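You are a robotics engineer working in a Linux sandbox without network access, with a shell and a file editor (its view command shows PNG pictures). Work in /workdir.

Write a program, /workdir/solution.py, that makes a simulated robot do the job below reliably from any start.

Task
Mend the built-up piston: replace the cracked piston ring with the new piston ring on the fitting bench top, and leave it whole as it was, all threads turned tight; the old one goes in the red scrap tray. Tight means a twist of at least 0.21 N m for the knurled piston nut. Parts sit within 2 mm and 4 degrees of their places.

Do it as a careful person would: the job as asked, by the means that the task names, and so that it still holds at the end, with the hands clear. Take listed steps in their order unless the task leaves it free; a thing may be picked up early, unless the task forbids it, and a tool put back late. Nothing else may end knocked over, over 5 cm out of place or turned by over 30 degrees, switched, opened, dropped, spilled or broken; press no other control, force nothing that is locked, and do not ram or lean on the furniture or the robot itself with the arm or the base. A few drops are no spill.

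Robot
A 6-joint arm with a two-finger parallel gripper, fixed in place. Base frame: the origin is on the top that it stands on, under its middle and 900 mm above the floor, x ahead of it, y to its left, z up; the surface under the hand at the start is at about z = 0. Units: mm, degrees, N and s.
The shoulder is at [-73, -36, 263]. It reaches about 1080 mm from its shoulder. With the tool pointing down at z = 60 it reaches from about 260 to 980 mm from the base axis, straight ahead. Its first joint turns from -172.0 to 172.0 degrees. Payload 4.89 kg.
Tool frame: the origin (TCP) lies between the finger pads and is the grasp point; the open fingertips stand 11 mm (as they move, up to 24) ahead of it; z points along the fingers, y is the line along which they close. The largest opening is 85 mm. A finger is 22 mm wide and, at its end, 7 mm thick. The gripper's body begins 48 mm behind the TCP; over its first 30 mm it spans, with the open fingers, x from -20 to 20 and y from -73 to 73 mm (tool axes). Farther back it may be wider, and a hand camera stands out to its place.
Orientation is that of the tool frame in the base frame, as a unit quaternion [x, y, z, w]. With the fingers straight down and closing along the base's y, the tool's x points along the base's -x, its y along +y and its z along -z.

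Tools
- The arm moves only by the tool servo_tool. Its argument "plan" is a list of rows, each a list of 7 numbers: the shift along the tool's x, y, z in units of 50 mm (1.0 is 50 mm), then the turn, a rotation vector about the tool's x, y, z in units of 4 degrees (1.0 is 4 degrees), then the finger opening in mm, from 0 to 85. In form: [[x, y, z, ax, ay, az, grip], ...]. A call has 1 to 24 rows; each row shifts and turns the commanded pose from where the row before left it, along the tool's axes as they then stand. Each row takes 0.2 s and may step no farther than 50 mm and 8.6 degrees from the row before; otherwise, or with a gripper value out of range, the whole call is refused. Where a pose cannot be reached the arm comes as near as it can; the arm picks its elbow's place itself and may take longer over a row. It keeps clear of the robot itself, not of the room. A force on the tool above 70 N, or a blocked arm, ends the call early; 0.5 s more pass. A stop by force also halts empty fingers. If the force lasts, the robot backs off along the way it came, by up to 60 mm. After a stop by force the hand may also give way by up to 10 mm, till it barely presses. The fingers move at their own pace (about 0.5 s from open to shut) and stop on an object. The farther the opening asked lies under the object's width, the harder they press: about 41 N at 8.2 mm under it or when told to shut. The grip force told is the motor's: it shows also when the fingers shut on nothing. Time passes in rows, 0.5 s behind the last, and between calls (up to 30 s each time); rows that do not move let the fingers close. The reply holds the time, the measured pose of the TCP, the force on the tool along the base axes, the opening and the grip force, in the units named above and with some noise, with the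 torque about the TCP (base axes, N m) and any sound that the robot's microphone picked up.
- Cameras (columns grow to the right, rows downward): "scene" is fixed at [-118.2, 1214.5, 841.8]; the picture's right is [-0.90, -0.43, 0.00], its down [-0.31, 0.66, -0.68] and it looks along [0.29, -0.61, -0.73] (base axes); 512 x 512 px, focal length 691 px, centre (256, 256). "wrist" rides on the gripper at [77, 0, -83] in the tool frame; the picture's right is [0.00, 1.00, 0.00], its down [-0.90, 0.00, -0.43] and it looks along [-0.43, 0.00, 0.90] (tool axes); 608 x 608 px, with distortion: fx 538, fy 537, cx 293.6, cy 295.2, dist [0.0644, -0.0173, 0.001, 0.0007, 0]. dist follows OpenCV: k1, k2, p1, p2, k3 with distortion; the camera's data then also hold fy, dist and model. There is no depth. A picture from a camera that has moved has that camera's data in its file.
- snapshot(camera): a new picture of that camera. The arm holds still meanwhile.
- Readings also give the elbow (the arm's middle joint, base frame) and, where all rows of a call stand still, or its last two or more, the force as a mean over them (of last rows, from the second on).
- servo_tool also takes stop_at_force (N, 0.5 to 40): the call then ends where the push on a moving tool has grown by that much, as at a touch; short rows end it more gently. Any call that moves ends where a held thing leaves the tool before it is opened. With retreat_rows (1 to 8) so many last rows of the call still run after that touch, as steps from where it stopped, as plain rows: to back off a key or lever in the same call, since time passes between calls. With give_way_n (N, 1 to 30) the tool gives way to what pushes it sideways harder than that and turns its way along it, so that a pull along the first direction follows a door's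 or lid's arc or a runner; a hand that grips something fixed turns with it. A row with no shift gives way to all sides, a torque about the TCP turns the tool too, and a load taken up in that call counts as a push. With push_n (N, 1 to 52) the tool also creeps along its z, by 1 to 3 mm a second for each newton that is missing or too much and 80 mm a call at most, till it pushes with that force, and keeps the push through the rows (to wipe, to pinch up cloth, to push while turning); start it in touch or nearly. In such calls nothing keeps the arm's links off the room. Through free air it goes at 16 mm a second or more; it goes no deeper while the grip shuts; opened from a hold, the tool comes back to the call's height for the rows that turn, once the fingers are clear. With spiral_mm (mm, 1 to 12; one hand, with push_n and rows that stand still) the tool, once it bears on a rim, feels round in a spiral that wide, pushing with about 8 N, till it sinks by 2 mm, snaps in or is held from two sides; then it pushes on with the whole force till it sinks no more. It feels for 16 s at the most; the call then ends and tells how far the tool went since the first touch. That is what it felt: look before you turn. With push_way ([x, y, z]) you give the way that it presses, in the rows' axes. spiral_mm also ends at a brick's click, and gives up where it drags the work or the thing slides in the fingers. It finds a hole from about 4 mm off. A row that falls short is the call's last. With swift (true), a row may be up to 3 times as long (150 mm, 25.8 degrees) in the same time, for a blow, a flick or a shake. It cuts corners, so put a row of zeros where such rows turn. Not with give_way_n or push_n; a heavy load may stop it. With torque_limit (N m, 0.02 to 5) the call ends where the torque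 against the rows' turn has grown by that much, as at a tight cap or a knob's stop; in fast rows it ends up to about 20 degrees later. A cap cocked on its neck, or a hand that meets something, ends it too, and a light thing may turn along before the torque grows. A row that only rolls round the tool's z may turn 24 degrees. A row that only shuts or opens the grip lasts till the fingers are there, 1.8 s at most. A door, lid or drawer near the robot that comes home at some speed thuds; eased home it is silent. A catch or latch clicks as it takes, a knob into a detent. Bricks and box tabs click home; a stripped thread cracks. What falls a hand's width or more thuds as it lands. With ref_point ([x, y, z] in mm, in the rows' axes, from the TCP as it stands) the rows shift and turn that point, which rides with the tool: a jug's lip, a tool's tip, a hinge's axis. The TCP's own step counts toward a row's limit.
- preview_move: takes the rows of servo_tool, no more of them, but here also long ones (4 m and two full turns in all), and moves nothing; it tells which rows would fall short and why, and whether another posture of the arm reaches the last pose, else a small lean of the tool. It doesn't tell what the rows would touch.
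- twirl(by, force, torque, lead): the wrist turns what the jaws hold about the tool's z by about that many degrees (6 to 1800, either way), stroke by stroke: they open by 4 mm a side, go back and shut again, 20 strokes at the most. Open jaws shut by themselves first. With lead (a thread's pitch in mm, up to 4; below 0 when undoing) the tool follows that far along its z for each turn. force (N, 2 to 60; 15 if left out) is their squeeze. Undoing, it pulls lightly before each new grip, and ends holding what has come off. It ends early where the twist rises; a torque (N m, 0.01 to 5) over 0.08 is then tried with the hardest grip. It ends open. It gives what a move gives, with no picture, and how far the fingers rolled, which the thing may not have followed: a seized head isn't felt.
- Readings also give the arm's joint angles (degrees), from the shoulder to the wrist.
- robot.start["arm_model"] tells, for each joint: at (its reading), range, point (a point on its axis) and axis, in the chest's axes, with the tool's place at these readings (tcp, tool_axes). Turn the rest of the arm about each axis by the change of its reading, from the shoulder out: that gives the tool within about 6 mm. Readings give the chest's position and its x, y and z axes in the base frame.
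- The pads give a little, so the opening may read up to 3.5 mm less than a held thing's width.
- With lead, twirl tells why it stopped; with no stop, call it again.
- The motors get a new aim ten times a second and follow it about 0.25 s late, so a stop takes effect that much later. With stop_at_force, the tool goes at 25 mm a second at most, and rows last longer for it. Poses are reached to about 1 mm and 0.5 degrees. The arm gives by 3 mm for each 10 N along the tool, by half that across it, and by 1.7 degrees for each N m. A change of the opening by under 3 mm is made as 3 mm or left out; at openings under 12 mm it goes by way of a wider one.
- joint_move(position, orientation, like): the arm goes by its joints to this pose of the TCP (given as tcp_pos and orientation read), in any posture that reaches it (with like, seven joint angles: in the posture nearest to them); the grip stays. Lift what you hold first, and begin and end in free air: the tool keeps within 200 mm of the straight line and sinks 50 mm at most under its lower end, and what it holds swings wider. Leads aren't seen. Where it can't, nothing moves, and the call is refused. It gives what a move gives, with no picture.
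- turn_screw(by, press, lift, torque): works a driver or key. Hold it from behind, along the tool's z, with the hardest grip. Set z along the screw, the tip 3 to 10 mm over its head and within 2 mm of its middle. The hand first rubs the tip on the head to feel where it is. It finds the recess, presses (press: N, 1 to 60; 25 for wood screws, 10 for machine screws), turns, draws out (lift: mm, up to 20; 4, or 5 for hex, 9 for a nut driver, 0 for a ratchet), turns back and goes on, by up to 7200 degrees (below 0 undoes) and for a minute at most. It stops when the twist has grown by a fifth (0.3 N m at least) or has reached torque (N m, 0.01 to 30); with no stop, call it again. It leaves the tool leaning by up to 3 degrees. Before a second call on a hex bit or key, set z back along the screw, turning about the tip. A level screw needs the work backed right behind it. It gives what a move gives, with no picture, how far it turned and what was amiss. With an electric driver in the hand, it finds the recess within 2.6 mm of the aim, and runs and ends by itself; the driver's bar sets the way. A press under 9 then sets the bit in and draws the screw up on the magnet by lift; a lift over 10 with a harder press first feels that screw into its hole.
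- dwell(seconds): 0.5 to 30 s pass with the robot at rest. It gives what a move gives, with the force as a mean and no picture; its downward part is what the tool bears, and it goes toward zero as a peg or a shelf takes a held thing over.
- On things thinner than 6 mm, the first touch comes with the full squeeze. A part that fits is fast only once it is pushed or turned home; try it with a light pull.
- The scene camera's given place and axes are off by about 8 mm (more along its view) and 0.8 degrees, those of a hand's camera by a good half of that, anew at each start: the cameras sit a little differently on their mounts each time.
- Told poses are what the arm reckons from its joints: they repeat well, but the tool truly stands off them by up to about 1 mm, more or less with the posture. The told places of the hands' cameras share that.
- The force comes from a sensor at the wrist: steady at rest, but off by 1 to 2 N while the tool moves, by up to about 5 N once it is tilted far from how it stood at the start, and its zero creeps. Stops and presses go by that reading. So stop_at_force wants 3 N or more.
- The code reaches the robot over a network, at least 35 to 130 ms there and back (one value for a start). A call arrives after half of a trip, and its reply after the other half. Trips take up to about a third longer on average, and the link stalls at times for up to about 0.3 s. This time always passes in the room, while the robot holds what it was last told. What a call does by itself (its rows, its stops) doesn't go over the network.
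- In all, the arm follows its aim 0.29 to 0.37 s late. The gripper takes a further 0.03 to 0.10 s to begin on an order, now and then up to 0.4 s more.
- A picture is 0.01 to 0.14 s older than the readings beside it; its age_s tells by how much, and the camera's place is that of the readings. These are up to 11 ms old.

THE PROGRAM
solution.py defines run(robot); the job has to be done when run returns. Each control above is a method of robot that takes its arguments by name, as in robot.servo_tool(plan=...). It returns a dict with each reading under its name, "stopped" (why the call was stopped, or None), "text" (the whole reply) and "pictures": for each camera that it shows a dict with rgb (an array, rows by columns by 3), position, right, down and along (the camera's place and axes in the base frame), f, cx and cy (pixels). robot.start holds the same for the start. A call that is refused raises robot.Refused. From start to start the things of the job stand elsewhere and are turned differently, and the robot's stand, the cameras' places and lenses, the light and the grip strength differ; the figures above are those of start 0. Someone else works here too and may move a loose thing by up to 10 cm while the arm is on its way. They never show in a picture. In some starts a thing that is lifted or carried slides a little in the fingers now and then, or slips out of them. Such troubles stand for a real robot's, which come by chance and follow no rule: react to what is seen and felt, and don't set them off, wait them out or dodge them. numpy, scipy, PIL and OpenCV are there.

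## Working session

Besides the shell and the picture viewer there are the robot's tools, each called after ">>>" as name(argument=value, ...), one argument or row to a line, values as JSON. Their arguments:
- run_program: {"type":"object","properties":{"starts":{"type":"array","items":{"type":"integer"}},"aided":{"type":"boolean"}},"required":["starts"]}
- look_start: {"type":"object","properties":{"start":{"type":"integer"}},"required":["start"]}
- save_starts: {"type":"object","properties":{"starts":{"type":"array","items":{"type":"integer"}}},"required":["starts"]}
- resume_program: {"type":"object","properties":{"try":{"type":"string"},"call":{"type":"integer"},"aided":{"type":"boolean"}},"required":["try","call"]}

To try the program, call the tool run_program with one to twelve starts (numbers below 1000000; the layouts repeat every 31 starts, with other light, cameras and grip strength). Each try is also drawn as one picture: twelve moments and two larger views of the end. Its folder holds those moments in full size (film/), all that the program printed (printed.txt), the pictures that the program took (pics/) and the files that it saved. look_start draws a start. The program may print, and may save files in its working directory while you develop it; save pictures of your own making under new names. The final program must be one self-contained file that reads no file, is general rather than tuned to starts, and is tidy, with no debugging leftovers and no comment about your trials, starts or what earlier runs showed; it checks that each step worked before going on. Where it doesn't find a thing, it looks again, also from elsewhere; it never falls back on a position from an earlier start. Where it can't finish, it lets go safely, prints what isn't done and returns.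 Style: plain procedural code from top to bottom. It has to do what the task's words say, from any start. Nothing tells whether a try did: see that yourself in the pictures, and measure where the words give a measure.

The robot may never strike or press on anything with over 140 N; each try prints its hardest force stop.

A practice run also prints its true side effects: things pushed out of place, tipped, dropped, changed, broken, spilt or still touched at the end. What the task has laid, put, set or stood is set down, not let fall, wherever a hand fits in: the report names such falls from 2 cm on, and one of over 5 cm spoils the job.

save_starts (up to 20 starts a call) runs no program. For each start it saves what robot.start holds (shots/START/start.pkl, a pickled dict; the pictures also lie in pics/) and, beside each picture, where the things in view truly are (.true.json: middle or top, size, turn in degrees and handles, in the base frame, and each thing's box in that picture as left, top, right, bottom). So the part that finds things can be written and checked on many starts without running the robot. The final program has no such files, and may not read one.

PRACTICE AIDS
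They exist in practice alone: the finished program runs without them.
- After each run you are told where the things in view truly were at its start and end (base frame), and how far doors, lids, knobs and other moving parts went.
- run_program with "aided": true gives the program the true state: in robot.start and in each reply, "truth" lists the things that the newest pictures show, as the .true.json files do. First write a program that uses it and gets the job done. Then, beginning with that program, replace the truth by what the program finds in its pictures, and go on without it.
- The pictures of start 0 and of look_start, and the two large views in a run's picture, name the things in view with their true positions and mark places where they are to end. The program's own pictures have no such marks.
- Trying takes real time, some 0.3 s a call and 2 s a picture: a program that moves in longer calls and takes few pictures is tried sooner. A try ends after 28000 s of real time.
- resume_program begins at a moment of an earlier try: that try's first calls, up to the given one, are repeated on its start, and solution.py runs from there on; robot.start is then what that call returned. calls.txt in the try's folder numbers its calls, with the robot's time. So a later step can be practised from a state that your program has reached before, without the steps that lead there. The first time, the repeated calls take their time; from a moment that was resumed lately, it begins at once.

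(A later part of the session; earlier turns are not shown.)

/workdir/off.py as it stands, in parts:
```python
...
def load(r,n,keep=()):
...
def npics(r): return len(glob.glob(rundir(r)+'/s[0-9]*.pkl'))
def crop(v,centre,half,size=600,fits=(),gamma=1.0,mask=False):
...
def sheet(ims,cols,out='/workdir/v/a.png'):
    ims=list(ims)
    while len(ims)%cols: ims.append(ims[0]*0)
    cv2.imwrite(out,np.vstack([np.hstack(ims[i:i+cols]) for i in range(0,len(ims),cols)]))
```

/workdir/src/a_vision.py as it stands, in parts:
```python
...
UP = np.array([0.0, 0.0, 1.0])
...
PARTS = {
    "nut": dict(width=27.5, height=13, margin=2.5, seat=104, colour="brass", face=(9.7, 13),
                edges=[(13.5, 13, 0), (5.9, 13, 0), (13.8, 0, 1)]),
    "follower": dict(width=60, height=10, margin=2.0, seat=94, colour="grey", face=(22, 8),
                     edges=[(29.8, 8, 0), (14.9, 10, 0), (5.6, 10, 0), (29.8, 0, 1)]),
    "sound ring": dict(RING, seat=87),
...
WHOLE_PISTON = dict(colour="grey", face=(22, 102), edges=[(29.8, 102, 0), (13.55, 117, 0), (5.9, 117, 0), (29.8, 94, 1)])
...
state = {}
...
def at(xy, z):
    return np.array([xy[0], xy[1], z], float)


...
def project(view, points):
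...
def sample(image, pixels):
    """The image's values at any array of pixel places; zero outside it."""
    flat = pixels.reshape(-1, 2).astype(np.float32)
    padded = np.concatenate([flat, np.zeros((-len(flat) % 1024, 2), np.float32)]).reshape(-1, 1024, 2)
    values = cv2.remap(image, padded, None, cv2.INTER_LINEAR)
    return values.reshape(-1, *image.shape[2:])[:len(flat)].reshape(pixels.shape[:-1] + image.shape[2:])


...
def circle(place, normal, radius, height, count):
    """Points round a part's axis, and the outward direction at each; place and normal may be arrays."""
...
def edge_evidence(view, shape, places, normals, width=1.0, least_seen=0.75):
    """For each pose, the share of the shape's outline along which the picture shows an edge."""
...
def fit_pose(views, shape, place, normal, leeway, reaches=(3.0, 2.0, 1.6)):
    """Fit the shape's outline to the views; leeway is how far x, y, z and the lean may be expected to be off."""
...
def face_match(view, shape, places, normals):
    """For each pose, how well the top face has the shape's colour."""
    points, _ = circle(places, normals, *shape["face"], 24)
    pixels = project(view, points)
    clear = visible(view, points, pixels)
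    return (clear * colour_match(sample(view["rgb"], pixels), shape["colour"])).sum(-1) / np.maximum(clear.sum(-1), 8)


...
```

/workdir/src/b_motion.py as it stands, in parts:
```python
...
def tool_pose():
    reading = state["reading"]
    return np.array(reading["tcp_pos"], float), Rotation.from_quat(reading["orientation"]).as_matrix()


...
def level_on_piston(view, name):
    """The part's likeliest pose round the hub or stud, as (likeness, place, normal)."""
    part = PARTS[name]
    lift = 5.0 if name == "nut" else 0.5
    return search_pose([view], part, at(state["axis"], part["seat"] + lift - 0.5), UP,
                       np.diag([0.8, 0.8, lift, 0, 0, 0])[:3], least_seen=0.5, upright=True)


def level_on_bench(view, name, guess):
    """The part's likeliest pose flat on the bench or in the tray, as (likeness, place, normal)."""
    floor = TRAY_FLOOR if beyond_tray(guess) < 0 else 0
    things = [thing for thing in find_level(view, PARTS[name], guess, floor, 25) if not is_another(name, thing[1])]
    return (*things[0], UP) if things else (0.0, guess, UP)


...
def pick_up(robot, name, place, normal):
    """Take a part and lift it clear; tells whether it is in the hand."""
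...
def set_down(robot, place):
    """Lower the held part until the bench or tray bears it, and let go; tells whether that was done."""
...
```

```bash
cd /workdir && cat > lg.sh <<'E'
#!/bin/sh
# compact log: lg.sh dir
grep -v "best_approach\|level_on_bench\|free_spot\|calibrate\|servo_tool {} t.*\[\]$\|set_down(\|pick_up(.*True" runs/$1/printed.txt | sed 's/stopped in row \([0-9]*\): the force.*/STOP\1/; s/  */ /g; s/\[ /[/g' | cut -c1-${2:-170}
E
chmod +x lg.sh; ./lg.sh 010_start3 | sed -n '12,400p'
```

```text
 search_pose() -> (0.66, [620.22 -143.47 0.45], [0. -0. 1.]) #9
 find_tray([620.42 -143.65] 340) -> (0.80, [804.42 -249.65], 6.00) #9
 find_tray([620.42 -143.65] 340) -> (0.26, [800.42 -247.65], 6.00) #9
 find_tray([620.42 -143.65] 340) -> (0.16, [798.42 -249.65], 6.00) #9
 examine(new ring [645.7 -237.63 -0. ] False) -> ([645.97 -237.88 -0. ], [0. 0. 1.]) #10
 find_tray([804.42 -249.65] 130) -> (0.88, [804.42 -249.65], 9.00) #11
> bring(nut) t=66 call=27
 search_pose() -> (0.78, [620.66 -143.59 103.67], [-0. -0. 1.]) #12
 examine(nut [620.42 -143.65 104. ] False) -> ([620.66 -143.59 103.67], [-0. -0. 1.]) #12
 > pick_up(nut [620.66 -143.59 103.67] [-0. -0. 1.]) t=68 call=29
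 search_pose() -> (0.73, [620.97 -143.63 103.2 ], [0. 0. 1.]) #13
 meet_nut() -> 103.20 #13
 . twirl {'by': -450, 'force': 30, 'lead': -1.5, 'torque': 1.0} t 113.3 [619.6, -143.8, 132.0] part None F [-0.7, -0.7, -0.7] Tz 0.01 w 41.6 0.0 j7 -89.8 ['fingers rolled
 search_pose() -> (0.63, [620.75 -143.18 105.34], [-0. -0. 1.]) #14
 meet_nut() -> 105.34 #14
 . twirl {'by': -1800, 'force': 20, 'lead': -1.5} t 190.5 [619.8, -144.7, 135.8] part None F [-0.5, -1.1, 0.0] Tz 0.0 w 40.8 0.0 j7 -150.3 ['fingers rolled: -960.0']
 search_pose() -> (0.63, [619.77 -143. 108.97], [-0. -0. 1.]) #15
 meet_nut() -> 108.97 #15
 . twirl {'by': -1800, 'force': 20, 'lead': -1.5} t 269.1 [620.1, -144.4, 139.5] part None F [-0.3, -1.6, 0.0] Tz 0.0 w 40.8 0.1 j7 -150.0 ['fingers rolled: -900.0']
 search_pose() -> (0.59, [619.74 -142.86 112.33], [-0. -0. 1.]) #16
 meet_nut() -> 112.33 #16
 . twirl {'by': -1800, 'force': 20, 'lead': -1.5} t 341.2 [619.9, -144.3, 139.7] part None F [-0.5, -1.3, -0.5] Tz -0.02 w 40.0 0.1 j7 32.8 ['fingers rolled: -294.0']
 search_pose() -> (0.77, [620.89 -144.22 112.17], [-0. 0. 1.]) #17
 meet_nut() -> 112.17 #17
 . twirl {'by': -1800, 'force': 20, 'lead': -1.5} t 415.4 [619.9, -144.0, 139.6] part None F [-0.8, -0.6, -0.7] Tz -0.02 w 40.4 0.0 j7 33.4 ['fingers rolled: -355.0']
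 search_pose() -> (0.77, [620.8 -144.18 112.21], [-0. 0. 1.]) #18
 meet_nut() -> 112.21 #18
 . twirl {'by': -1800, 'force': 20, 'lead': -1.5} t 470.1 [619.8, -144.2, 144.6] part None F [-0.5, -1.0, -0.8] Tz -0.02 w 27.2 37.3 j7 32.6 it has come off its thread an
 > put_on_bench() t=471 call=56
 search_pose() -> (0.78, [531.4 -245.71 128.5 ], [-0. 0.01 1. ]) #19
 measure_hold() -> ({}, True) hold ([-0.76 0.75 27.3 ], [0.01 0.01 -1. ]) tilt 0.7 #19
 . servo_tool {'stop_at_force': 4} t 480.7 [529.5, -246.4, 26.9] part [530.58 -246. -0.39] F [-0.2, 0.4, 0.1] Tz 0.0 w 27.2 36.7 j7 -0.5 STOP6
 examine(nut [530.58 -246. 0. ] False) -> ([529.9 -245.91 -0. ], [0. 0. 1.]) #20
> bring(follower) t=486 call=66
 search_pose() -> (0.83, [620.39 -143.64 93.99], [0. -0. 1.]) #21
 examine(follower [620.42 -143.65 94. ] False) -> ([620.39 -143.64 93.99], [0. -0. 1.]) #21
 > pick_up(follower [620.39 -143.64 93.99] [0. -0. 1.]) t=488 call=68
 > put_on_bench() t=499 call=74
 search_pose() -> (0.76, [686.8 -24.51 134.34], [0. -0.02 1. ]) #22
 measure_hold() -> ({}, True) hold ([0.13 0.52 21.06], [-0.01 -0.02 -1. ]) tilt 1.1 #22
 . servo_tool {'stop_at_force': 4} t 509.8 [686.6, -23.1, 21.4] part [686.65 -22.87 0.34] F [-0.3, -0.3, -2.2] Tz -0.01 w 59.5 36.7 j7 0.5 STOP5
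 examine(follower [686.65 -22.87 0. ] False) -> ([687.04 -23.13 -0. ], [0. 0. 1.]) #23
> bring(sound ring) t=514 call=84
 search_pose() -> (0.83, [620.74 -143.56 86.92], [-0. 0. 1.]) #24
 examine(sound ring [620.42 -143.65 87. ] False) -> ([620.74 -143.56 86.92], [-0. 0. 1.]) #24
 > pick_up(sound ring [620.74 -143.56 86.92] [-0. 0. 1.]) t=517 call=86
 > put_on_bench() t=528 call=92
 search_pose() -> (0.69, [565.88 -16.78 135.24], [0. 0.01 1. ]) #25
 measure_hold() -> ({}, True) hold ([0.37 0.51 20.26], [0. 0. -1.]) tilt 0.3 #25
 . servo_tool {'stop_at_force': 4} t 537.7 [566.8, -18.4, 20.8] part [566.57 -17.71 0.54] F [-0.4, -0.7, 0.1] Tz 0.0 w 60.5 36.8 j7 -0.3 STOP6
 examine(sound ring [566.57 -17.71 0. ] False) -> ([566.25 -17.82 -0. ], [0. 0. 1.]) #26
> bring(spacer) t=542 call=102
 search_pose() -> (0.84, [620.61 -143.82 76.62], [0. 0. 1.]) #27
 examine(spacer [620.42 -143.65 77. ] False) -> ([620.61 -143.82 76.62], [0. 0. 1.]) #27
 > pick_up(spacer [620.61 -143.82 76.62] [0. 0. 1.]) t=545 call=104
 > put_on_bench() t=556 call=110
 search_pose() -> (0.65, [483.13 -142.81 133.9 ], [0.01 -0. 1. ]) #28
 measure_hold() -> ({}, True) hold ([-0.32 0.7 21.4 ], [-0. 0. -1.]) tilt 0.2 #28
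 . servo_tool {'stop_at_force': 4} t 566.3 [481.2, -145.0, 21.3] part [481.91 -144.64 -0.1 ] F [0.0, -0.9, 0.6] Tz 0.0 w 58.8 36.8 j7 -0.5 STOP6
 examine(spacer [481.91 -144.64 0. ] False) -> ([481.45 -144.4 -0. ], [0. 0. 1.]) #29
> bring(cracked ring) t=571 call=120
 search_pose() -> (0.55, [620.51 -142.78 71.18], [0. -0. 1.]) #30
 examine(cracked ring [620.42 -143.65 70. ] False) -> ([620.51 -142.78 71.18], [0. -0. 1.]) #30
 > pick_up(cracked ring [620.51 -142.78 71.18] [0. -0. 1.]) t=574 call=122
 > put_in_tray() t=586 call=128
 find_tray([804.42 -249.65] 130) -> (0.75, [802.42 -249.65], 9.00) #31
 search_pose() -> (0.70, [805. -248.41 177.77], [-0. 0. 1.]) #32
 measure_hold() -> ({}, True) hold ([0.17 0.75 22.83], [0. 0. -1.]) tilt 0.3 #32
 . servo_tool {'stop_at_force': 4} t 596.1 [802.9, -250.7, 26.6] part [803.25 -249.93 3.77] F [-0.2, 0.5, 0.1] Tz 0.0 w 60.5 36.6 j7 15.9 STOP6
 examine(cracked ring [803.25 -249.93 0. ] False) -> ([802.95 -249.98 4. ], [0. 0. 1.]) #33
 find_tray([802.42 -249.65] 130) -> (0.83, [804.42 -249.65], 9.00) #34
> bring(new ring) t=603 call=141
 examine(new ring [645.97 -237.88 -0. ] False) -> ([645.87 -237.56 -0. ], [0. 0. 1.]) #35
 > pick_up(new ring [645.87 -237.56 -0. ] [0. 0. 1.]) t=607 call=143
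 > put_on_piston() t=619 call=150
 search_pose() -> (0.75, [621.03 -143.36 135.02], [-0. -0. 1.]) #36
 measure_hold() -> ({}, True) hold ([0.23 0.72 20.38], [-0. -0. -1.]) tilt 0.2 #36
 . servo_tool {'stop_at_force': 5} t 631.0 [620.7, -144.8, 90.6] part [620.72 -144.16 70.22] F [-1.3, -0.1, 0.1] Tz -0.01 w 60.5 36.7 j7 -0.1 STOP16
 search_pose() -> (0.65, [620.61 -144.25 69.55], [-0. -0. 1.]) #37
 examine(new ring [620.42 -143.65 70. ] False) -> ([620.61 -144.25 69.55], [-0. -0. 1.]) #37
> bring(spacer) t=635 call=158
 examine(spacer [481.45 -144.4 -0. ] False) -> ([481.51 -144.16 -0. ], [0. 0. 1.]) #38
 > pick_up(spacer [481.51 -144.16 -0. ] [0. 0. 1.]) t=638 call=160
 > put_on_piston() t=651 call=167
 search_pose() -> (0.69, [621.56 -142.3 132.53], [0. 0.01 1. ]) #39
 measure_hold() -> ({}, True) hold ([-0.42 0.98 22.26], [0. 0.01 -1. ]) tilt 0.3 #39
 . servo_tool {'stop_at_force': 5} t 658.7 [619.8, -144.5, 99.1] part [620.65 -143.75 76.84] F [-0.6, 0.2, 1.0] Tz 0.0 w 58.8 37.0 j7 -0.1 STOP12
 search_pose() -> (0.66, [620.76 -144.33 76.18], [0. 0. 1.]) #40
 examine(spacer [620.42 -143.65 77. ] False) -> ([620.76 -144.33 76.18], [0. 0. 1.]) #40
> bring(sound ring) t=663 call=175
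 examine(sound ring [566.25 -17.82 -0. ] False) -> ([566.71 -18.03 -0. ], [0. 0. 1.]) #41
 > pick_up(sound ring [566.71 -18.03 -0. ] [0. 0. 1.]) t=665 call=177
 > put_on_piston() t=677 call=184
 search_pose() -> (0.72, [620.22 -143.08 133.84], [-0.01 -0. 1. ]) #42
 measure_hold() -> ({}, True) hold ([0.18 0.97 20.46], [0.01 0. -1. ]) tilt 0.3 #42
 . servo_tool {'stop_at_force': 5} t 684.3 [620.7, -145.0, 107.8] part [620.82 -143.93 87.34] F [-0.8, -0.2, 0.6] Tz 0.0 w 60.5 37.0 j7 0.0 STOP7
 search_pose() -> (0.82, [620.58 -144.3 86.74], [-0. 0. 1.]) #43
 examine(sound ring [620.42 -143.65 87. ] False) -> ([620.58 -144.3 86.74], [-0. 0. 1.]) #43
> bring(follower) t=689 call=192
 examine(follower [687.04 -23.13 -0. ] False) -> ([686.93 -22.88 0. ], [0. 0. 1.]) #44
 > pick_up(follower [686.93 -22.88 0. ] [0. 0. 1.]) t=691 call=194
 > put_on_piston() t=704 call=201
 search_pose() -> (0.74, [620.23 -143.6 133.17], [0.01 -0.01 1. ]) #45
 measure_hold() -> ({}, True) hold ([0.66 0.67 21.13], [-0.01 -0.01 -1. ]) tilt 0.9 #45
 . servo_tool {'stop_at_force': 5} t 710.0 [620.9, -144.5, 126.4] part [620.74 -143.84 105.26] F [-1.2, 0.3, -1.9] Tz 0.0 w 59.5 36.7 j7 0.0 STOP11
 . servo_tool {'stop_at_force': 5} t 711.2 [620.9, -144.5, 126.0] part [620.74 -143.84 104.86] F [-1.3, 0.7, 0.0] Tz 0.01 w 59.5 37.1 j7 0.0 STOP3
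 . servo_tool {'stop_at_force': 5} t 712.5 [620.9, -144.5, 126.0] part [620.74 -143.84 104.86] F [-1.2, 0.6, 0.2] Tz 0.0 w 59.5 36.2 j7 0.0 STOP3
 search_pose() -> (0.74, [620.45 -143.2 133.3 ], [0.01 -0.02 1. ]) #46
 measure_hold() -> ({}, True) hold ([0.69 0.77 21.7 ], [-0.02 -0.01 -1. ]) tilt 1.2 #46
 . servo_tool {'stop_at_force': 5} t 720.3 [620.5, -144.5, 118.1] part [620.61 -143.67 96.39] F [-2.2, -0.7, 0.4] Tz -0.01 w 59.5 36.6 j7 -0.2 STOP16
 . servo_tool {'stop_at_force': 5} t 721.6 [620.5, -144.5, 118.1] part [620.53 -143.83 96.39] F [-1.8, -0.8, 0.9] Tz 0.01 w 59.5 37.3 j7 0.0 STOP3
 . servo_tool {'stop_at_force': 5} t 723.0 [620.5, -144.5, 118.1] part [620.53 -143.83 96.39] F [-1.4, -1.1, 1.2] Tz -0.01 w 59.5 37.0 j7 0.1 STOP4
 search_pose() -> (0.73, [620.18 -142.74 132.66], [0.02 -0.02 1. ]) #47
 measure_hold() -> ({}, True) hold ([0.69 0.68 21.74], [-0.03 -0. -1. ]) tilt 1.9 #47
 . servo_tool {'stop_at_force': 5} t 728.6 [621.5, -145.3, 140.9] part [621.85 -144.81 119.15] F [-0.5, -0.4, -0.8] Tz 0.0 w 59.5 36.8 j7 -0.2 STOP5
 search_pose() -> (0.71, [619.44 -142.19 133.83], [0.08 -0.04 1. ]) #48
 measure_hold() -> ({}, True) hold ([0.89 0.71 21.77], [-0.09 0. -1. ]) tilt 5.0 #48
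 . servo_tool {'stop_at_force': 5} t 736.6 [618.7, -143.6, 116.4] part [619.97 -143.38 94.64] F [-0.5, -1.3, -0.7] Tz 0.01 w 59.5 36.5 j7 -0.3 STOP17
 search_pose() -> (0.84, [620.15 -143.41 94.19], [0. -0. 1.]) #49
 examine(follower [620.42 -143.65 94. ] False) -> ([620.15 -143.41 94.19], [0. -0. 1.]) #49
> screw_on() t=740 call=228
 > bring(nut) t=740 call=228
 examine(nut [529.9 -245.91 -0. ] False) -> ([529.79 -245.71 -0. ], [0. 0. 1.]) #50
 > pick_up(nut [529.79 -245.71 -0. ] [0. 0. 1.]) t=742 call=230
 > put_on_piston() t=755 call=237
 search_pose() -> (0.80, [621.67 -142.93 127.18], [-0. 0. 1.]) #51
 measure_hold() -> ({}, True) hold ([-0.82 0.74 27.42], [0. 0. -1.]) tilt 0.2 #51
 . servo_tool {'stop_at_force': 5} t 760.1 [619.6, -144.0, 140.0] part [620.63 -143.67 112.58] F [0.0, -0.9, 0.7] Tz -0.04 w 26.8 36.4 j7 -0.1 STOP7
 search_pose() -> (0.80, [621. -143.8 112.27], [-0. 0. 1.]) #52
 examine(nut [620.42 -143.65 113.2 ] False) -> ([621. -143.8 112.27], [-0. 0. 1.]) #52
 search_pose() -> (0.79, [621.14 -143.79 112.26], [-0. 0. 1.]) #53
 meet_nut() -> 112.26 #53
 > start_thread() t=770 call=250
 search_pose() -> (0.61, [620.04 -142.89 112.07], [-0. -0. 1.]) #54
 meet_nut() -> 112.07 #54
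 . servo_tool {'push_n': 4, 'torque_limit': 0.2} t 781.4 [620.3, -144.1, 138.6] part None F [-2.9, -1.7, 4.6] Tz 0.03 w 27.6 36.8 j7 -50.4 []
 . servo_tool {'push_n': 4, 'torque_limit': 0.2} t 784.1 [620.0, -143.9, 138.0] part None F [-4.1, -2.2, 5.0] Tz 0.04 w 27.6 36.8 j7 49.6 []
 . servo_tool {'push_n': 4, 'torque_limit': 0.2} t 786.9 [620.0, -143.9, 137.5] part None F [-1.7, -2.1, 2.4] Tz 0.03 w 27.6 36.6 j7 149.5 []
 . servo_tool {'stop_at_force': 5} t 788.9 [620.0, -143.9, 137.5] part None F [-0.4, -1.8, -0.3] Tz 0.0 w 27.6 36.5 j7 149.5 STOP5
 start_thread() -> True #54
 . twirl {'by': 1800, 'force': 20, 'lead': 1.5} t 851.6 [620.0, -144.3, 133.8] part None F [-0.8, 0.3, -0.4] Tz -0.01 w 41.2 0.2 j7 149.5 ['fingers rolled: 900.0']
 search_pose() -> (0.61, [619.56 -143.7 107.21], [0. -0. 1.]) #55
 meet_nut() -> 107.21 #55
 . twirl {'by': 1800, 'force': 20, 'lead': 1.5} t 915.4 [620.3, -143.9, 129.4] part None F [-0.3, -0.6, -0.5] Tz -0.01 w 40.8 0.0 j7 149.8 ['fingers rolled: 900.0']
 search_pose() -> (0.55, [619.4 -143.73 103.31], [-0. -0. 1.]) #56
 meet_nut() -> 103.31 #56
 > tighten() t=919 call=269
 search_pose() -> (0.62, [621.18 -143.14 103.4 ], [-0. 0. 1.]) #57
 meet_nut() -> 103.40 #57
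 tighten() -> 0.33 #57
 search_pose() -> (0.68, [620.36 -144.39 103.06], [-0. 0. 1.]) #58
 meet_nut() -> 103.06 #58
 screw_on() -> 0.33 #58
The piston is mended and its nut is tight.
> withdraw() t=986 call=320
END t 989.9 calls 322 pics 59 cpu 58.201481401
```

View /workdir/runs/010_start3/film.png

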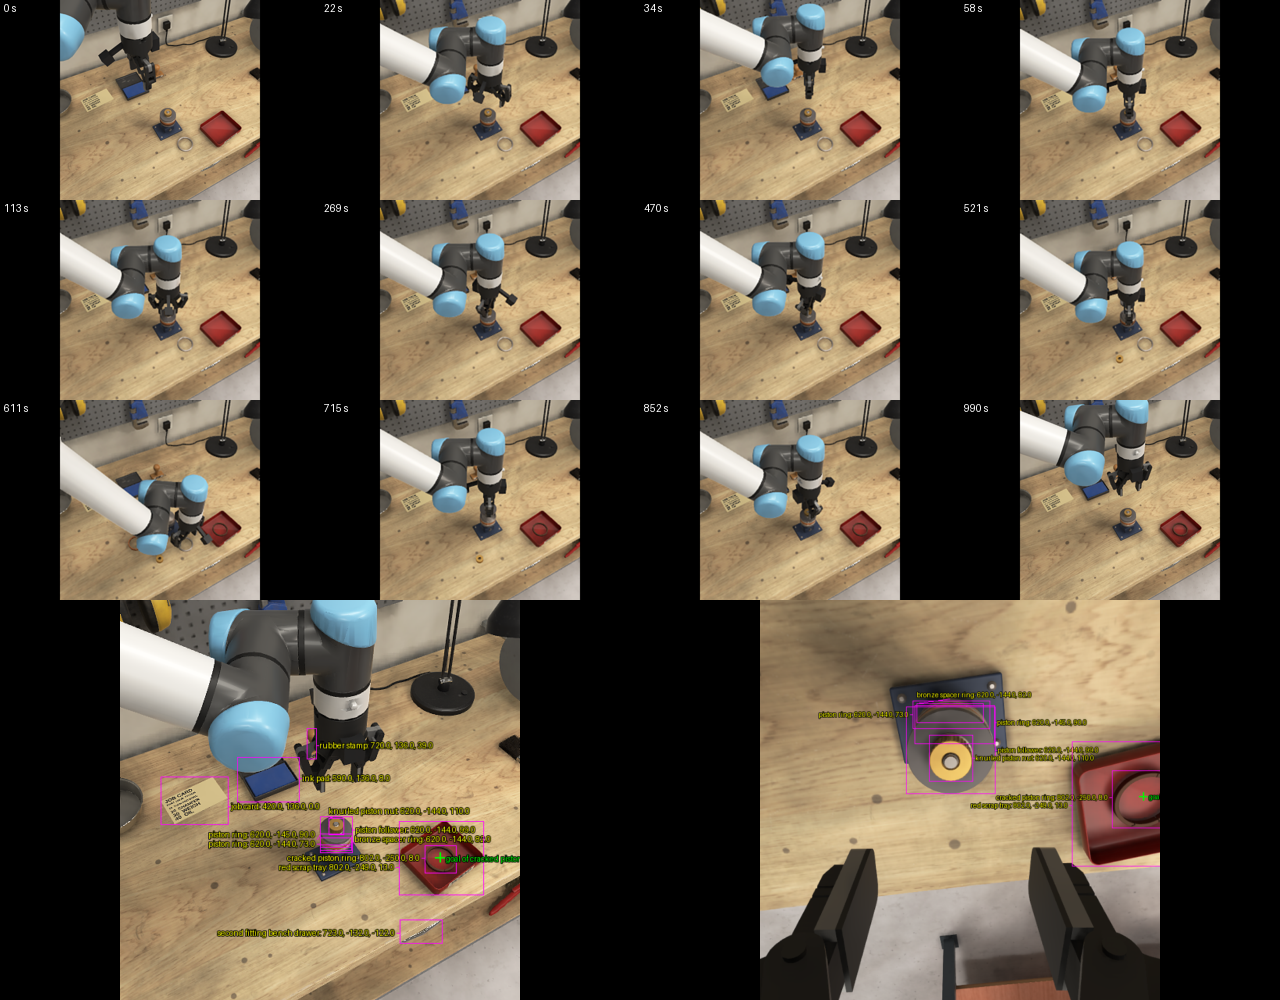

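```bash
cd /workdir && for s in 0 2; do echo == $s; ./lg.sh 010_start$s | grep -A200 "bring(new ring)" | grep "measure_hold\|STOP\|bring\|slipp\|twirl\|meet_nut" | cut -c1-150; done; grep -h "calibrate" runs/010_start3/printed.txt runs/010_start2/printed.txt
cat > t5.py <<'E'
from off import *
import glob
def use(tag):
    import off; off.rundir=lambda r:'/workdir/runs/'+tag
for s in (0,1,2,3):
    use('010_start%d'%s)
    load(10,12); print(s,state['mount'],state['axis'])
    for n in range(1,10):
        v=load(10,n,('mount','axis'));p,nn=fit_pose([v],WHOLE_PISTON,at(state['axis'],0),UP,(2,2,.01,.01)); tcp,ax=tool_pose()
        print('  ',n,'z %.0f j7 %.0f'%(tcp[2],state['reading']['joint angles'][-1]),'base',(p[:2]-state['axis']),'tool',(ax.T@(p-at(state['axis'],0)))[:2],'age',v['age_s'])
E
python3 t5.py
```

```text
== 0
> bring(new ring) t=409 call=130
 measure_hold() -> ({}, True) hold ([-0.31 -0.88 20.16], [-0. -0. -1.]) tilt 0.1 #33
 . servo_tool {'stop_at_force': 5} t 435.0 [144.0, 670.7, 90.5] part [145.02 670.72 70.34] F [0.0, -0.2, 0.3] Tz 0.03 w 60.2 41.4 j7 0.2 STOP16
> bring(spacer) t=439 call=147
 measure_hold() -> ({}, True) hold ([-0.12 -0.84 21.08], [-0. 0.01 -1. ]) tilt 0.3 #36
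 . servo_tool {'stop_at_force': 5} t 461.6 [144.3, 671.4, 98.0] part [145.11 671.28 76.92] F [-0.3, -0.6, 0.8] Tz 0.05 w 58.9 41.1 j7 -0.2 STOP13
> bring(sound ring) t=465 call=164
 measure_hold() -> ({}, True) hold ([-0.06 -1.08 21.07], [-0. 0.01 -1. ]) tilt 0.4 #39
 . servo_tool {'stop_at_force': 5} t 486.6 [144.1, 671.3, 108.0] part [145.09 671.02 86.93] F [0.0, -0.7, -0.2] Tz 0.04 w 60.5 41.1 j7 -0.1 STOP8
> bring(follower) t=491 call=181
 measure_hold() -> ({}, True) hold ([0.14 -0.96 21.72], [-0.01 -0.01 -1. ]) tilt 0.7 #42
 . servo_tool {'stop_at_force': 5} t 512.6 [143.9, 671.2, 116.1] part [144.92 670.77 94.38] F [0.6, -0.1, -1.2] Tz 0.04 w 60.2 40.3 j7 0.2 STOP17
 > bring(nut) t=516 call=198
 measure_hold() -> ({}, True) hold ([-0.66 -0.6 27.82], [0. 0.01 -1. ]) tilt 0.4 #45
 . servo_tool {'stop_at_force': 5} t 535.8 [143.8, 670.9, 140.2] part [144.46 671.32 112.38] F [0.4, 0.0, 0.3] Tz 0.05 w 27.5 41.2 j7 -0.1 STOP7
 meet_nut() -> 112.07 #47
 meet_nut() -> 112.04 #48
 . servo_tool {'stop_at_force': 5} t 564.3 [143.3, 671.2, 137.7] part None F [-2.8, 3.8, 0.1] Tz 0.04 w 28.2 41.3 j7 149.9 STOP5
 . twirl {'by': 1800, 'force': 20, 'lead': 1.5} t 627.0 [143.4, 670.5, 135.6] part None F [0.3, -0.9, -0.4] Tz 0.02 w 41.6 0.0 j7 150.4 ['fingers roll
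 meet_nut() -> 107.20 #49
 . twirl {'by': 1800, 'force': 20, 'lead': 1.5} t 689.5 [143.7, 670.5, 130.8] part None F [0.3, -0.6, -0.1] Tz 0.04 w 41.9 0.1 j7 150.3 ['fingers roll
 meet_nut() -> 103.71 #50
 meet_nut() -> 104.07 #51
 meet_nut() -> 103.69 #52
== 2
> bring(new ring) t=419 call=133
 measure_hold() -> ({}, True) hold ([0.24 -0.21 21.15], [0.01 0.01 -1. ]) tilt 0.4 #34
 . servo_tool {'stop_at_force': 5} t 444.6 [669.8, -143.4, 91.3] part [669.57 -143.37 70.14] F [0.6, -0.8, 1.4] Tz 0.01 w 60.5 46.6 j7 -0.4 STOP16
> bring(spacer) t=449 call=150
 measure_hold() -> ({}, True) hold ([0.32 0.33 22.03], [0. 0.01 -1. ]) tilt 0.4 #37
 . servo_tool {'stop_at_force': 5} t 472.8 [669.3, -144.8, 98.6] part [669.14 -144.22 76.57] F [0.5, 0.1, 0.4] Tz 0.03 w 59.1 47.1 j7 -0.2 STOP12
> bring(sound ring) t=477 call=167
 measure_hold() -> ({}, True) hold ([-0.32 -0.21 20.92], [0. 0. -1.]) tilt 0.1 #40
 . servo_tool {'stop_at_force': 5} t 499.6 [669.9, -143.6, 108.3] part [670.01 -143.95 87.38] F [0.0, -0.8, 0.8] Tz 0.02 w 60.5 46.9 j7 -0.4 STOP8
> bring(follower) t=504 call=184
 measure_hold() -> ({}, True) hold ([0.54 0.14 21.58], [-0. -0.01 -1. ]) tilt 0.6 #46
 . servo_tool {'stop_at_force': 5} t 548.3 [670.3, -143.9, 115.9] part [669.91 -143.77 94.32] F [-0.7, 0.3, -1.4] Tz 0.01 w 59.6 46.9 j7 0.3 STOP17
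 > bring(nut) t=552 call=214
 measure_hold() -> ({}, True) hold ([-1.39 0.34 27.54], [0.01 -0. -1. ]) tilt 0.6 #49
 . servo_tool {'stop_at_force': 5} t 573.0 [669.5, -143.8, 139.8] part [670.65 -143.98 112.25] F [-0.1, -1.4, 0.0] Tz 0.02 w 26.9 46.9 j7 0.1 STOP7
 meet_nut() -> 112.34 #51
 meet_nut() -> 111.94 #52
 . servo_tool {'stop_at_force': 5} t 603.9 [669.3, -143.9, 137.4] part None F [-1.3, -1.1, -0.8] Tz -0.02 w 26.9 46.2 j7 149.7 STOP5
 . twirl {'by': 1800, 'force': 20, 'lead': 1.5} t 668.0 [669.8, -143.9, 134.7] part None F [-0.6, -0.9, 0.1] Tz 0.0 w 40.9 0.0 j7 149.4 ['fingers roll
 meet_nut() -> 107.13 #53
 . twirl {'by': 1800, 'force': 20, 'lead': 1.5} t 733.1 [670.3, -143.9, 129.8] part None F [-0.5, -1.1, -0.4] Tz 0.02 w 40.9 0.1 j7 149.2 ['fingers ro
 meet_nut() -> 103.32 #54
 meet_nut() -> 103.07 #55
 meet_nut() -> 103.01 #56
    calibrate() -> [ 620.22 -143.42] mount [ 0.   -0.57  1.2   0.28  0.28  0.13] #1
    calibrate() -> [ 620.37 -143.62] mount [ 0.   -0.89  1.95  0.2   0.26  0.12] #2
    calibrate() -> [ 620.36 -143.62] mount [-0.11 -0.88  2.21  0.21  0.28  0.14] #3
    calibrate() -> [ 620.36 -143.63] mount [-0.11 -0.78  2.4   0.23  0.29  0.13] #4
    calibrate() -> [ 620.38 -143.67] mount [-0.23 -0.91  2.47  0.2   0.33  0.08] #5
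    calibrate() -> [ 620.41 -143.63] mount [ 0.25 -1.04  2.02  0.16  0.15  0.52] #6
    calibrate() -> [ 620.39 -143.67] mount [ 0.37 -1.12  1.7   0.13  0.13  0.51] #7
    calibrate() -> [ 620.42 -143.65] mount [ 0.04 -1.22  1.7   0.1   0.21  0.51] #8
    calibrate() -> [ 620.42 -143.65] mount [-0.01 -1.29  1.78  0.09  0.23  0.5 ] #9
    calibrate() -> [ 675.25 -143.5 ] mount [ 0.    0.56 -1.17  0.13  0.16  0.08] #1
    calibrate() -> [ 669.72 -143.53] mount [-1.94 -3.69 -3.1   0.19  0.07  0.08] #2
    calibrate() -> [ 669.72 -143.53] mount [-2.72 -4.21 -3.14  0.08  0.22  0.14] #3
    calibrate() -> [ 669.66 -143.53] mount [-2.79 -4.02 -2.98  0.12  0.23  0.19] #4
    calibrate() -> [ 669.66 -143.57] mount [-2.78 -4.1  -2.93  0.1   0.23  0.15] #5
    calibrate() -> [ 669.67 -143.55] mount [-3.07 -4.21 -3.31  0.06  0.31 -0.  ] #6
    calibrate() -> [ 669.67 -143.56] mount [-3.07 -4.23 -3.33  0.06  0.31 -0.  ] #7
    calibrate() -> [ 669.68 -143.55] mount [-3.12 -4.37 -3.31  0.03  0.32 -0.  ] #8
    calibrate() -> [ 669.68 -143.57] mount [-2.98 -4.58 -3.21 -0.03  0.29  0.  ] #9
0 [-0.69 -1.71  2.65  0.41  0.01 -0.23] [144.41 670.46]
   1 z 290 j7 -0 base [0.16 0.27] tool [-0.3  -0.07] age 0.052
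   2 z 290 j7 120 base [0.   0.25] tool [0.18 0.17] age 0.025
   3 z 190 j7 120 base [-0.03 -0.27] tool [-0.19 -0.2 ] age 0.029
   4 z 190 j7 -120 base [-0.04 -0.16] tool [-0.07  0.15] age 0.027
   5 z 290 j7 -120 base [0.14 0.29] tool [ 0.2  -0.25] age 0.049
   6 z 189 j7 5 base [-0.06 -0.  ] tool [0.02 0.06] age 0.025
   7 z 189 j7 -5 base [-0.09  0.03] tool [-0.   0.1] age 0.022
   8 z 155 j7 0 base [0.1  0.04] tool [-0.07 -0.08] age 0.044
   9 z 135 j7 0 base [-0.1  -0.26] tool [0.28 0.02] age 0.037
1 [ 7.49  0.   -3.29  0.1   0.85 -0.38] [ 93.71 568.96]
   1 z 290 j7 -0 base [ 0.01 -0.18] tool [ 0.17 -0.06] age 0.025
   2 z 290 j7 120 base [ 0.05 -0.25] tool [-0.22 -0.13] age 0.022
   3 z 190 j7 121 base [-0.01  0.03] tool [0.03 0.02] age 0.039
   4 z 190 j7 -119 base [-0.03  0.25] tool [ 0.02 -0.25] age 0.04
   5 z 290 j7 -119 base [-0.08 -0.26] tool [-0.13  0.24] age 0.032
   6 z 189 j7 7 base [0.09 0.01] tool [-0.04 -0.09] age 0.036
   7 z 190 j7 -5 base [-0.1   0.15] tool [-0.11  0.14] age 0.018
   8 z 154 j7 1 base [0.08 0.17] tool [-0.19 -0.02] age 0.023
   9 z 135 j7 1 base [-0.17 -0.24] tool [0.28 0.09] age 0.032
2 [-2.98 -4.58 -3.21 -0.03  0.29  0.  ] [ 669.68 -143.57]
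   1 z 290 j7 -0 base [ 0.1  -0.09] tool [-0.13 -0.04] age 0.038
   2 z 290 j7 120 base [-0.11  0.01] tool [-0.09 -0.07] age 0.022
   3 z 190 j7 120 base [0.04 0.11] tool [ 0.1  -0.06] age 0.015
   4 z 190 j7 -120 base [-0.06 -0.06] tool [0.05 0.06] age 0.025
   5 z 290 j7 -120 base [-0.02 -0.04] tool [0.04 0.02] age 0.03
   6 z 191 j7 5 base [-0.06  0.17] tool [0.13 0.13] age 0.032
   7 z 191 j7 -6 base [-0.12  0.01] tool [ 0.11 -0.04] age 0.045
   8 z 155 j7 0 base [-0.02  0.1 ] tool [0.06 0.08] age 0.04
   9 z 135 j7 0 base [ 0.16 -0.29] tool [-0.27 -0.19] age 0.046
3 [-0.01 -1.29  1.78  0.09  0.23  0.5 ] [ 620.42 -143.65]
   1 z 290 j7 -0 base [0.06 0.09] tool [-0.01  0.11] age 0.027
   2 z 291 j7 120 base [-0.07 -0.11] tool [-0.12  0.05] age 0.031
   3 z 190 j7 120 base [-0.06  0.13] tool [ 0.02 -0.14] age 0.025
   4 z 190 j7 -120 base [ 0.02 -0.06] tool [ 0.06 -0.01] age 0.048
   5 z 290 j7 -120 base [-0.   -0.15] tool [0.15 0.01] age 0.03
   6 z 189 j7 6 base [0.   0.03] tool [0.01 0.03] age 0.035
   7 z 190 j7 -6 base [-0.21 -0.2 ] tool [ 0.09 -0.28] age 0.031
   8 z 155 j7 0 base [0.04 0.18] tool [0.04 0.18] age 0.053
   9 z 135 j7 0 base [0.05 0.03] tool [-0.03  0.05] age 0.046
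```

```bash
cd /workdir && cat >> off.py <<'E'
def use(tag):
    global rundir
    rundir=lambda r:'/workdir/runs/'+tag
TRUE={'knurled piston nut':'nut','piston follower':'follower','bronze spacer ring':'spacer','cracked piston ring':'cracked ring','piston ring':'ring'}
def things(v): return [(TRUE[t['name']],np.array(t['centre']),t['foot_top_z'],t['tilt']) for t in v['truth'] or [] if t['name'] in TRUE]
E
cat > t6.py <<'E'
from off import *
import off
ims=[]
print(list(PARTS))
for tag in sys.argv[1:]:
    use(tag); print(tag)
    for n in range(10,npics(0)):
        v=load(0,n); tcp,ax=tool_pose()
        if state['held'] or abs(tcp[2]-170)>3 or np.linalg.norm(tcp[:2]-state['axis'])>3: continue
        top=max([(f[0],k) for k,c,f,t in things(v) if np.linalg.norm(c[:2]-state['axis'])<5] or [(0,'none')])
        print('  ',n,'%-22s'%str(top),' '.join('%.2f(%5.1f)'%(lambda r:(r[0],r[1][2]))(level_on_piston(v,k)) for k in PARTS))
E
python3 t6.py 010_start0 010_start1 010_start2 010_start3
cat > t7.py <<'E'
from off import *
ims=[]
for tag,n in(('010_start0',30),('010_start1',31),('010_start2',31),('010_start3',33)):
    use(tag); v=load(0,n); s,p,nn=level_on_bench(v,'cracked ring',state['where']['cracked ring']); sh=PARTS['cracked ring']
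    print(tag,s,edge_evidence(v,sh,p,nn),face_match(v,sh,p,nn),sample(v['rgb'],project(v,circle(p,nn,28.2,7,24)[0])).mean(0))
    ims.append(crop(v,p,150,500))
for tag,n in(('010_start0',27),('010_start1',28),('010_start2',28),('010_start3',30)):
    use(tag); v=load(0,n); s,p,nn=level_on_piston(v,'cracked ring')
    print(tag,s,p); ims.append(crop(v,p+10*UP,130,500,[(sh,p,nn)]))
sheet(ims,4)
E
python3 t7.py
```

```text
['nut', 'follower', 'sound ring', 'spacer', 'cracked ring', 'new ring']
010_start0
   12 (104.0, 'nut')         0.74(104.2) 0.50( 94.3) 0.30( 87.6) 0.26( 75.0) 0.36( 68.4) 0.31( 69.6)
   18 (94.0, 'follower')     0.18(100.2) 0.83( 93.7) 0.31( 85.5) 0.17( 76.3) 0.29( 69.3) 0.33( 69.6)
   21 (87.0, 'ring')         0.19(102.1) 0.32( 92.1) 0.85( 86.9) 0.25( 80.0) 0.39( 71.0) 0.47( 71.2)
   24 (77.0, 'spacer')       0.10(107.0) 0.23( 93.7) 0.27( 86.7) 0.66( 76.9) 0.37( 68.6) 0.31( 69.7)
   27 (70.0, 'cracked ring') 0.12(107.7) 0.12( 93.9) 0.17( 86.5) 0.37( 73.7) 0.61( 70.6) 0.31( 70.6)
   34 (70.0, 'ring')         0.13(108.5) 0.13( 92.9) 0.23( 85.6) 0.23( 73.9) 0.39( 70.0) 0.71( 70.0)
   37 (77.0, 'spacer')       0.11(100.6) 0.24( 92.9) 0.28( 87.0) 0.59( 77.0) 0.45( 69.7) 0.24( 68.7)
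   40 (87.0, 'ring')         0.19( 99.9) 0.22( 95.6) 0.83( 86.6) 0.29( 77.0) 0.37( 71.0) 0.42( 71.1)
   43 (94.0, 'follower')     0.17(103.9) 0.81( 93.9) 0.27( 85.6) 0.17( 77.7) 0.27( 68.0) 0.32( 71.0)
   46 (113.0, 'nut')         0.73(112.3) 0.42( 94.5) 0.22( 87.8) 0.15( 76.4) 0.27( 68.6) 0.27( 68.1)
010_start1
   12 (104.0, 'nut')         0.77(103.6) 0.44( 93.6) 0.28( 87.0) 0.15( 76.0) 0.31( 68.2) 0.32( 69.7)
   19 (94.0, 'follower')     0.12(102.5) 0.72( 93.4) 0.27( 85.5) 0.15( 76.0) 0.31( 68.5) 0.31( 70.1)
   22 (87.0, 'ring')         0.10(102.8) 0.27( 92.0) 0.77( 86.2) 0.23( 76.4) 0.35( 70.0) 0.45( 70.0)
   25 (77.0, 'spacer')       0.09(107.4) 0.22( 96.6) 0.30( 86.0) 0.74( 76.9) 0.43( 69.3) 0.27( 69.4)
   28 (70.0, 'cracked ring') 0.08(107.3) 0.12( 93.9) 0.18( 85.6) 0.24( 74.7) 0.52( 69.7) 0.31( 69.6)
010_start2
   12 (104.0, 'nut')         0.78(103.5) 0.48( 94.1) 0.25( 86.5) 0.14( 76.5) 0.28( 69.5) 0.30( 69.8)
   19 (94.0, 'follower')     0.13(101.0) 0.77( 94.0) 0.20( 86.8) 0.14( 76.7) 0.23( 68.7) 0.24( 68.6)
   22 (87.0, 'ring')         0.11( 99.7) 0.22( 95.6) 0.82( 86.4) 0.27( 76.4) 0.34( 71.1) 0.37( 70.9)
   25 (77.0, 'spacer')       0.09(108.7) 0.23( 92.9) 0.26( 85.8) 0.81( 76.5) 0.46( 69.2) 0.24( 68.9)
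   28 (70.0, 'cracked ring') 0.07(105.7) 0.12( 94.5) 0.14( 85.7) 0.24( 75.8) 0.54( 70.5) 0.30( 70.3)
   35 (70.0, 'ring')         0.09(108.9) 0.14( 94.1) 0.20( 85.8) 0.17( 74.8) 0.34( 69.1) 0.64( 69.1)
   38 (77.0, 'spacer')       0.07(105.4) 0.21( 94.7) 0.24( 84.8) 0.79( 76.1) 0.51( 70.2) 0.33( 70.5)
   41 (87.0, 'ring')         0.11(101.2) 0.21( 94.8) 0.81( 86.8) 0.24( 77.9) 0.37( 70.0) 0.36( 70.3)
   47 (94.0, 'follower')     0.13(101.0) 0.78( 94.2) 0.19( 87.2) 0.13( 77.4) 0.29( 70.5) 0.27( 70.6)
   50 (113.0, 'nut')         0.78(112.1) 0.40( 94.4) 0.21( 85.8) 0.12( 77.2) 0.30( 70.2) 0.28( 70.5)
010_start3
   12 (104.0, 'nut')         0.78(103.7) 0.50( 94.5) 0.28( 87.8) 0.14( 78.1) 0.29( 69.4) 0.30( 69.6)
   21 (94.0, 'follower')     0.13( 99.4) 0.83( 94.0) 0.26( 86.3) 0.15( 76.5) 0.29( 69.5) 0.29( 70.3)
   24 (87.0, 'ring')         0.18(101.9) 0.24( 92.8) 0.83( 86.9) 0.25( 80.0) 0.38( 71.6) 0.41( 70.7)
   27 (77.0, 'spacer')       0.12( 98.2) 0.22( 93.7) 0.26( 86.4) 0.84( 76.6) 0.40( 68.4) 0.29( 69.8)
   30 (70.0, 'cracked ring') 0.11(107.1) 0.14( 92.0) 0.15( 85.5) 0.24( 75.0) 0.55( 71.2) 0.28( 71.2)
   37 (70.0, 'ring')         0.13(106.4) 0.14( 93.4) 0.14( 87.0) 0.18( 76.5) 0.36( 69.5) 0.65( 69.6)
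   40 (77.0, 'spacer')       0.15(109.2) 0.24( 93.3) 0.25( 86.8) 0.66( 76.2) 0.37( 68.9) 0.26( 68.6)
   43 (87.0, 'ring')         0.16(102.4) 0.25( 96.5) 0.82( 86.7) 0.29( 76.8) 0.37( 71.8) 0.39( 72.0)
   49 (94.0, 'follower')     0.14( 99.2) 0.84( 94.2) 0.22( 87.3) 0.13( 76.3) 0.30( 71.1) 0.29( 71.0)
   52 (113.0, 'nut')         0.80(112.3) 0.45( 94.7) 0.23( 88.1) 0.15( 76.5) 0.32( 68.3) 0.32( 71.0)
010_start0 0.5888358773301448 0.6117974279424436 0.9249374071756998 [105.52  72.76  57.47]
010_start1 0.3875969137200555 0.39046373758377456 0.9853157997131348 [67.08 47.52 41.27]
010_start2 0.5300938531365224 0.5333331445585968 0.9878526528676351 [69.64 48.66 39.9 ]
010_start3 0.59068792151705 0.5984572185187222 0.9740355809529623 [89.21 61.29 48.37]
010_start0 0.6140685948665777 [144.59 670.53  70.58]
010_start1 0.5249422848874294 [ 93.75 569.14  69.72]
010_start2 0.544960277623003 [ 669.89 -143.65   70.45]
010_start3 0.5471044153257538 [ 620.51 -142.78   71.18]
```

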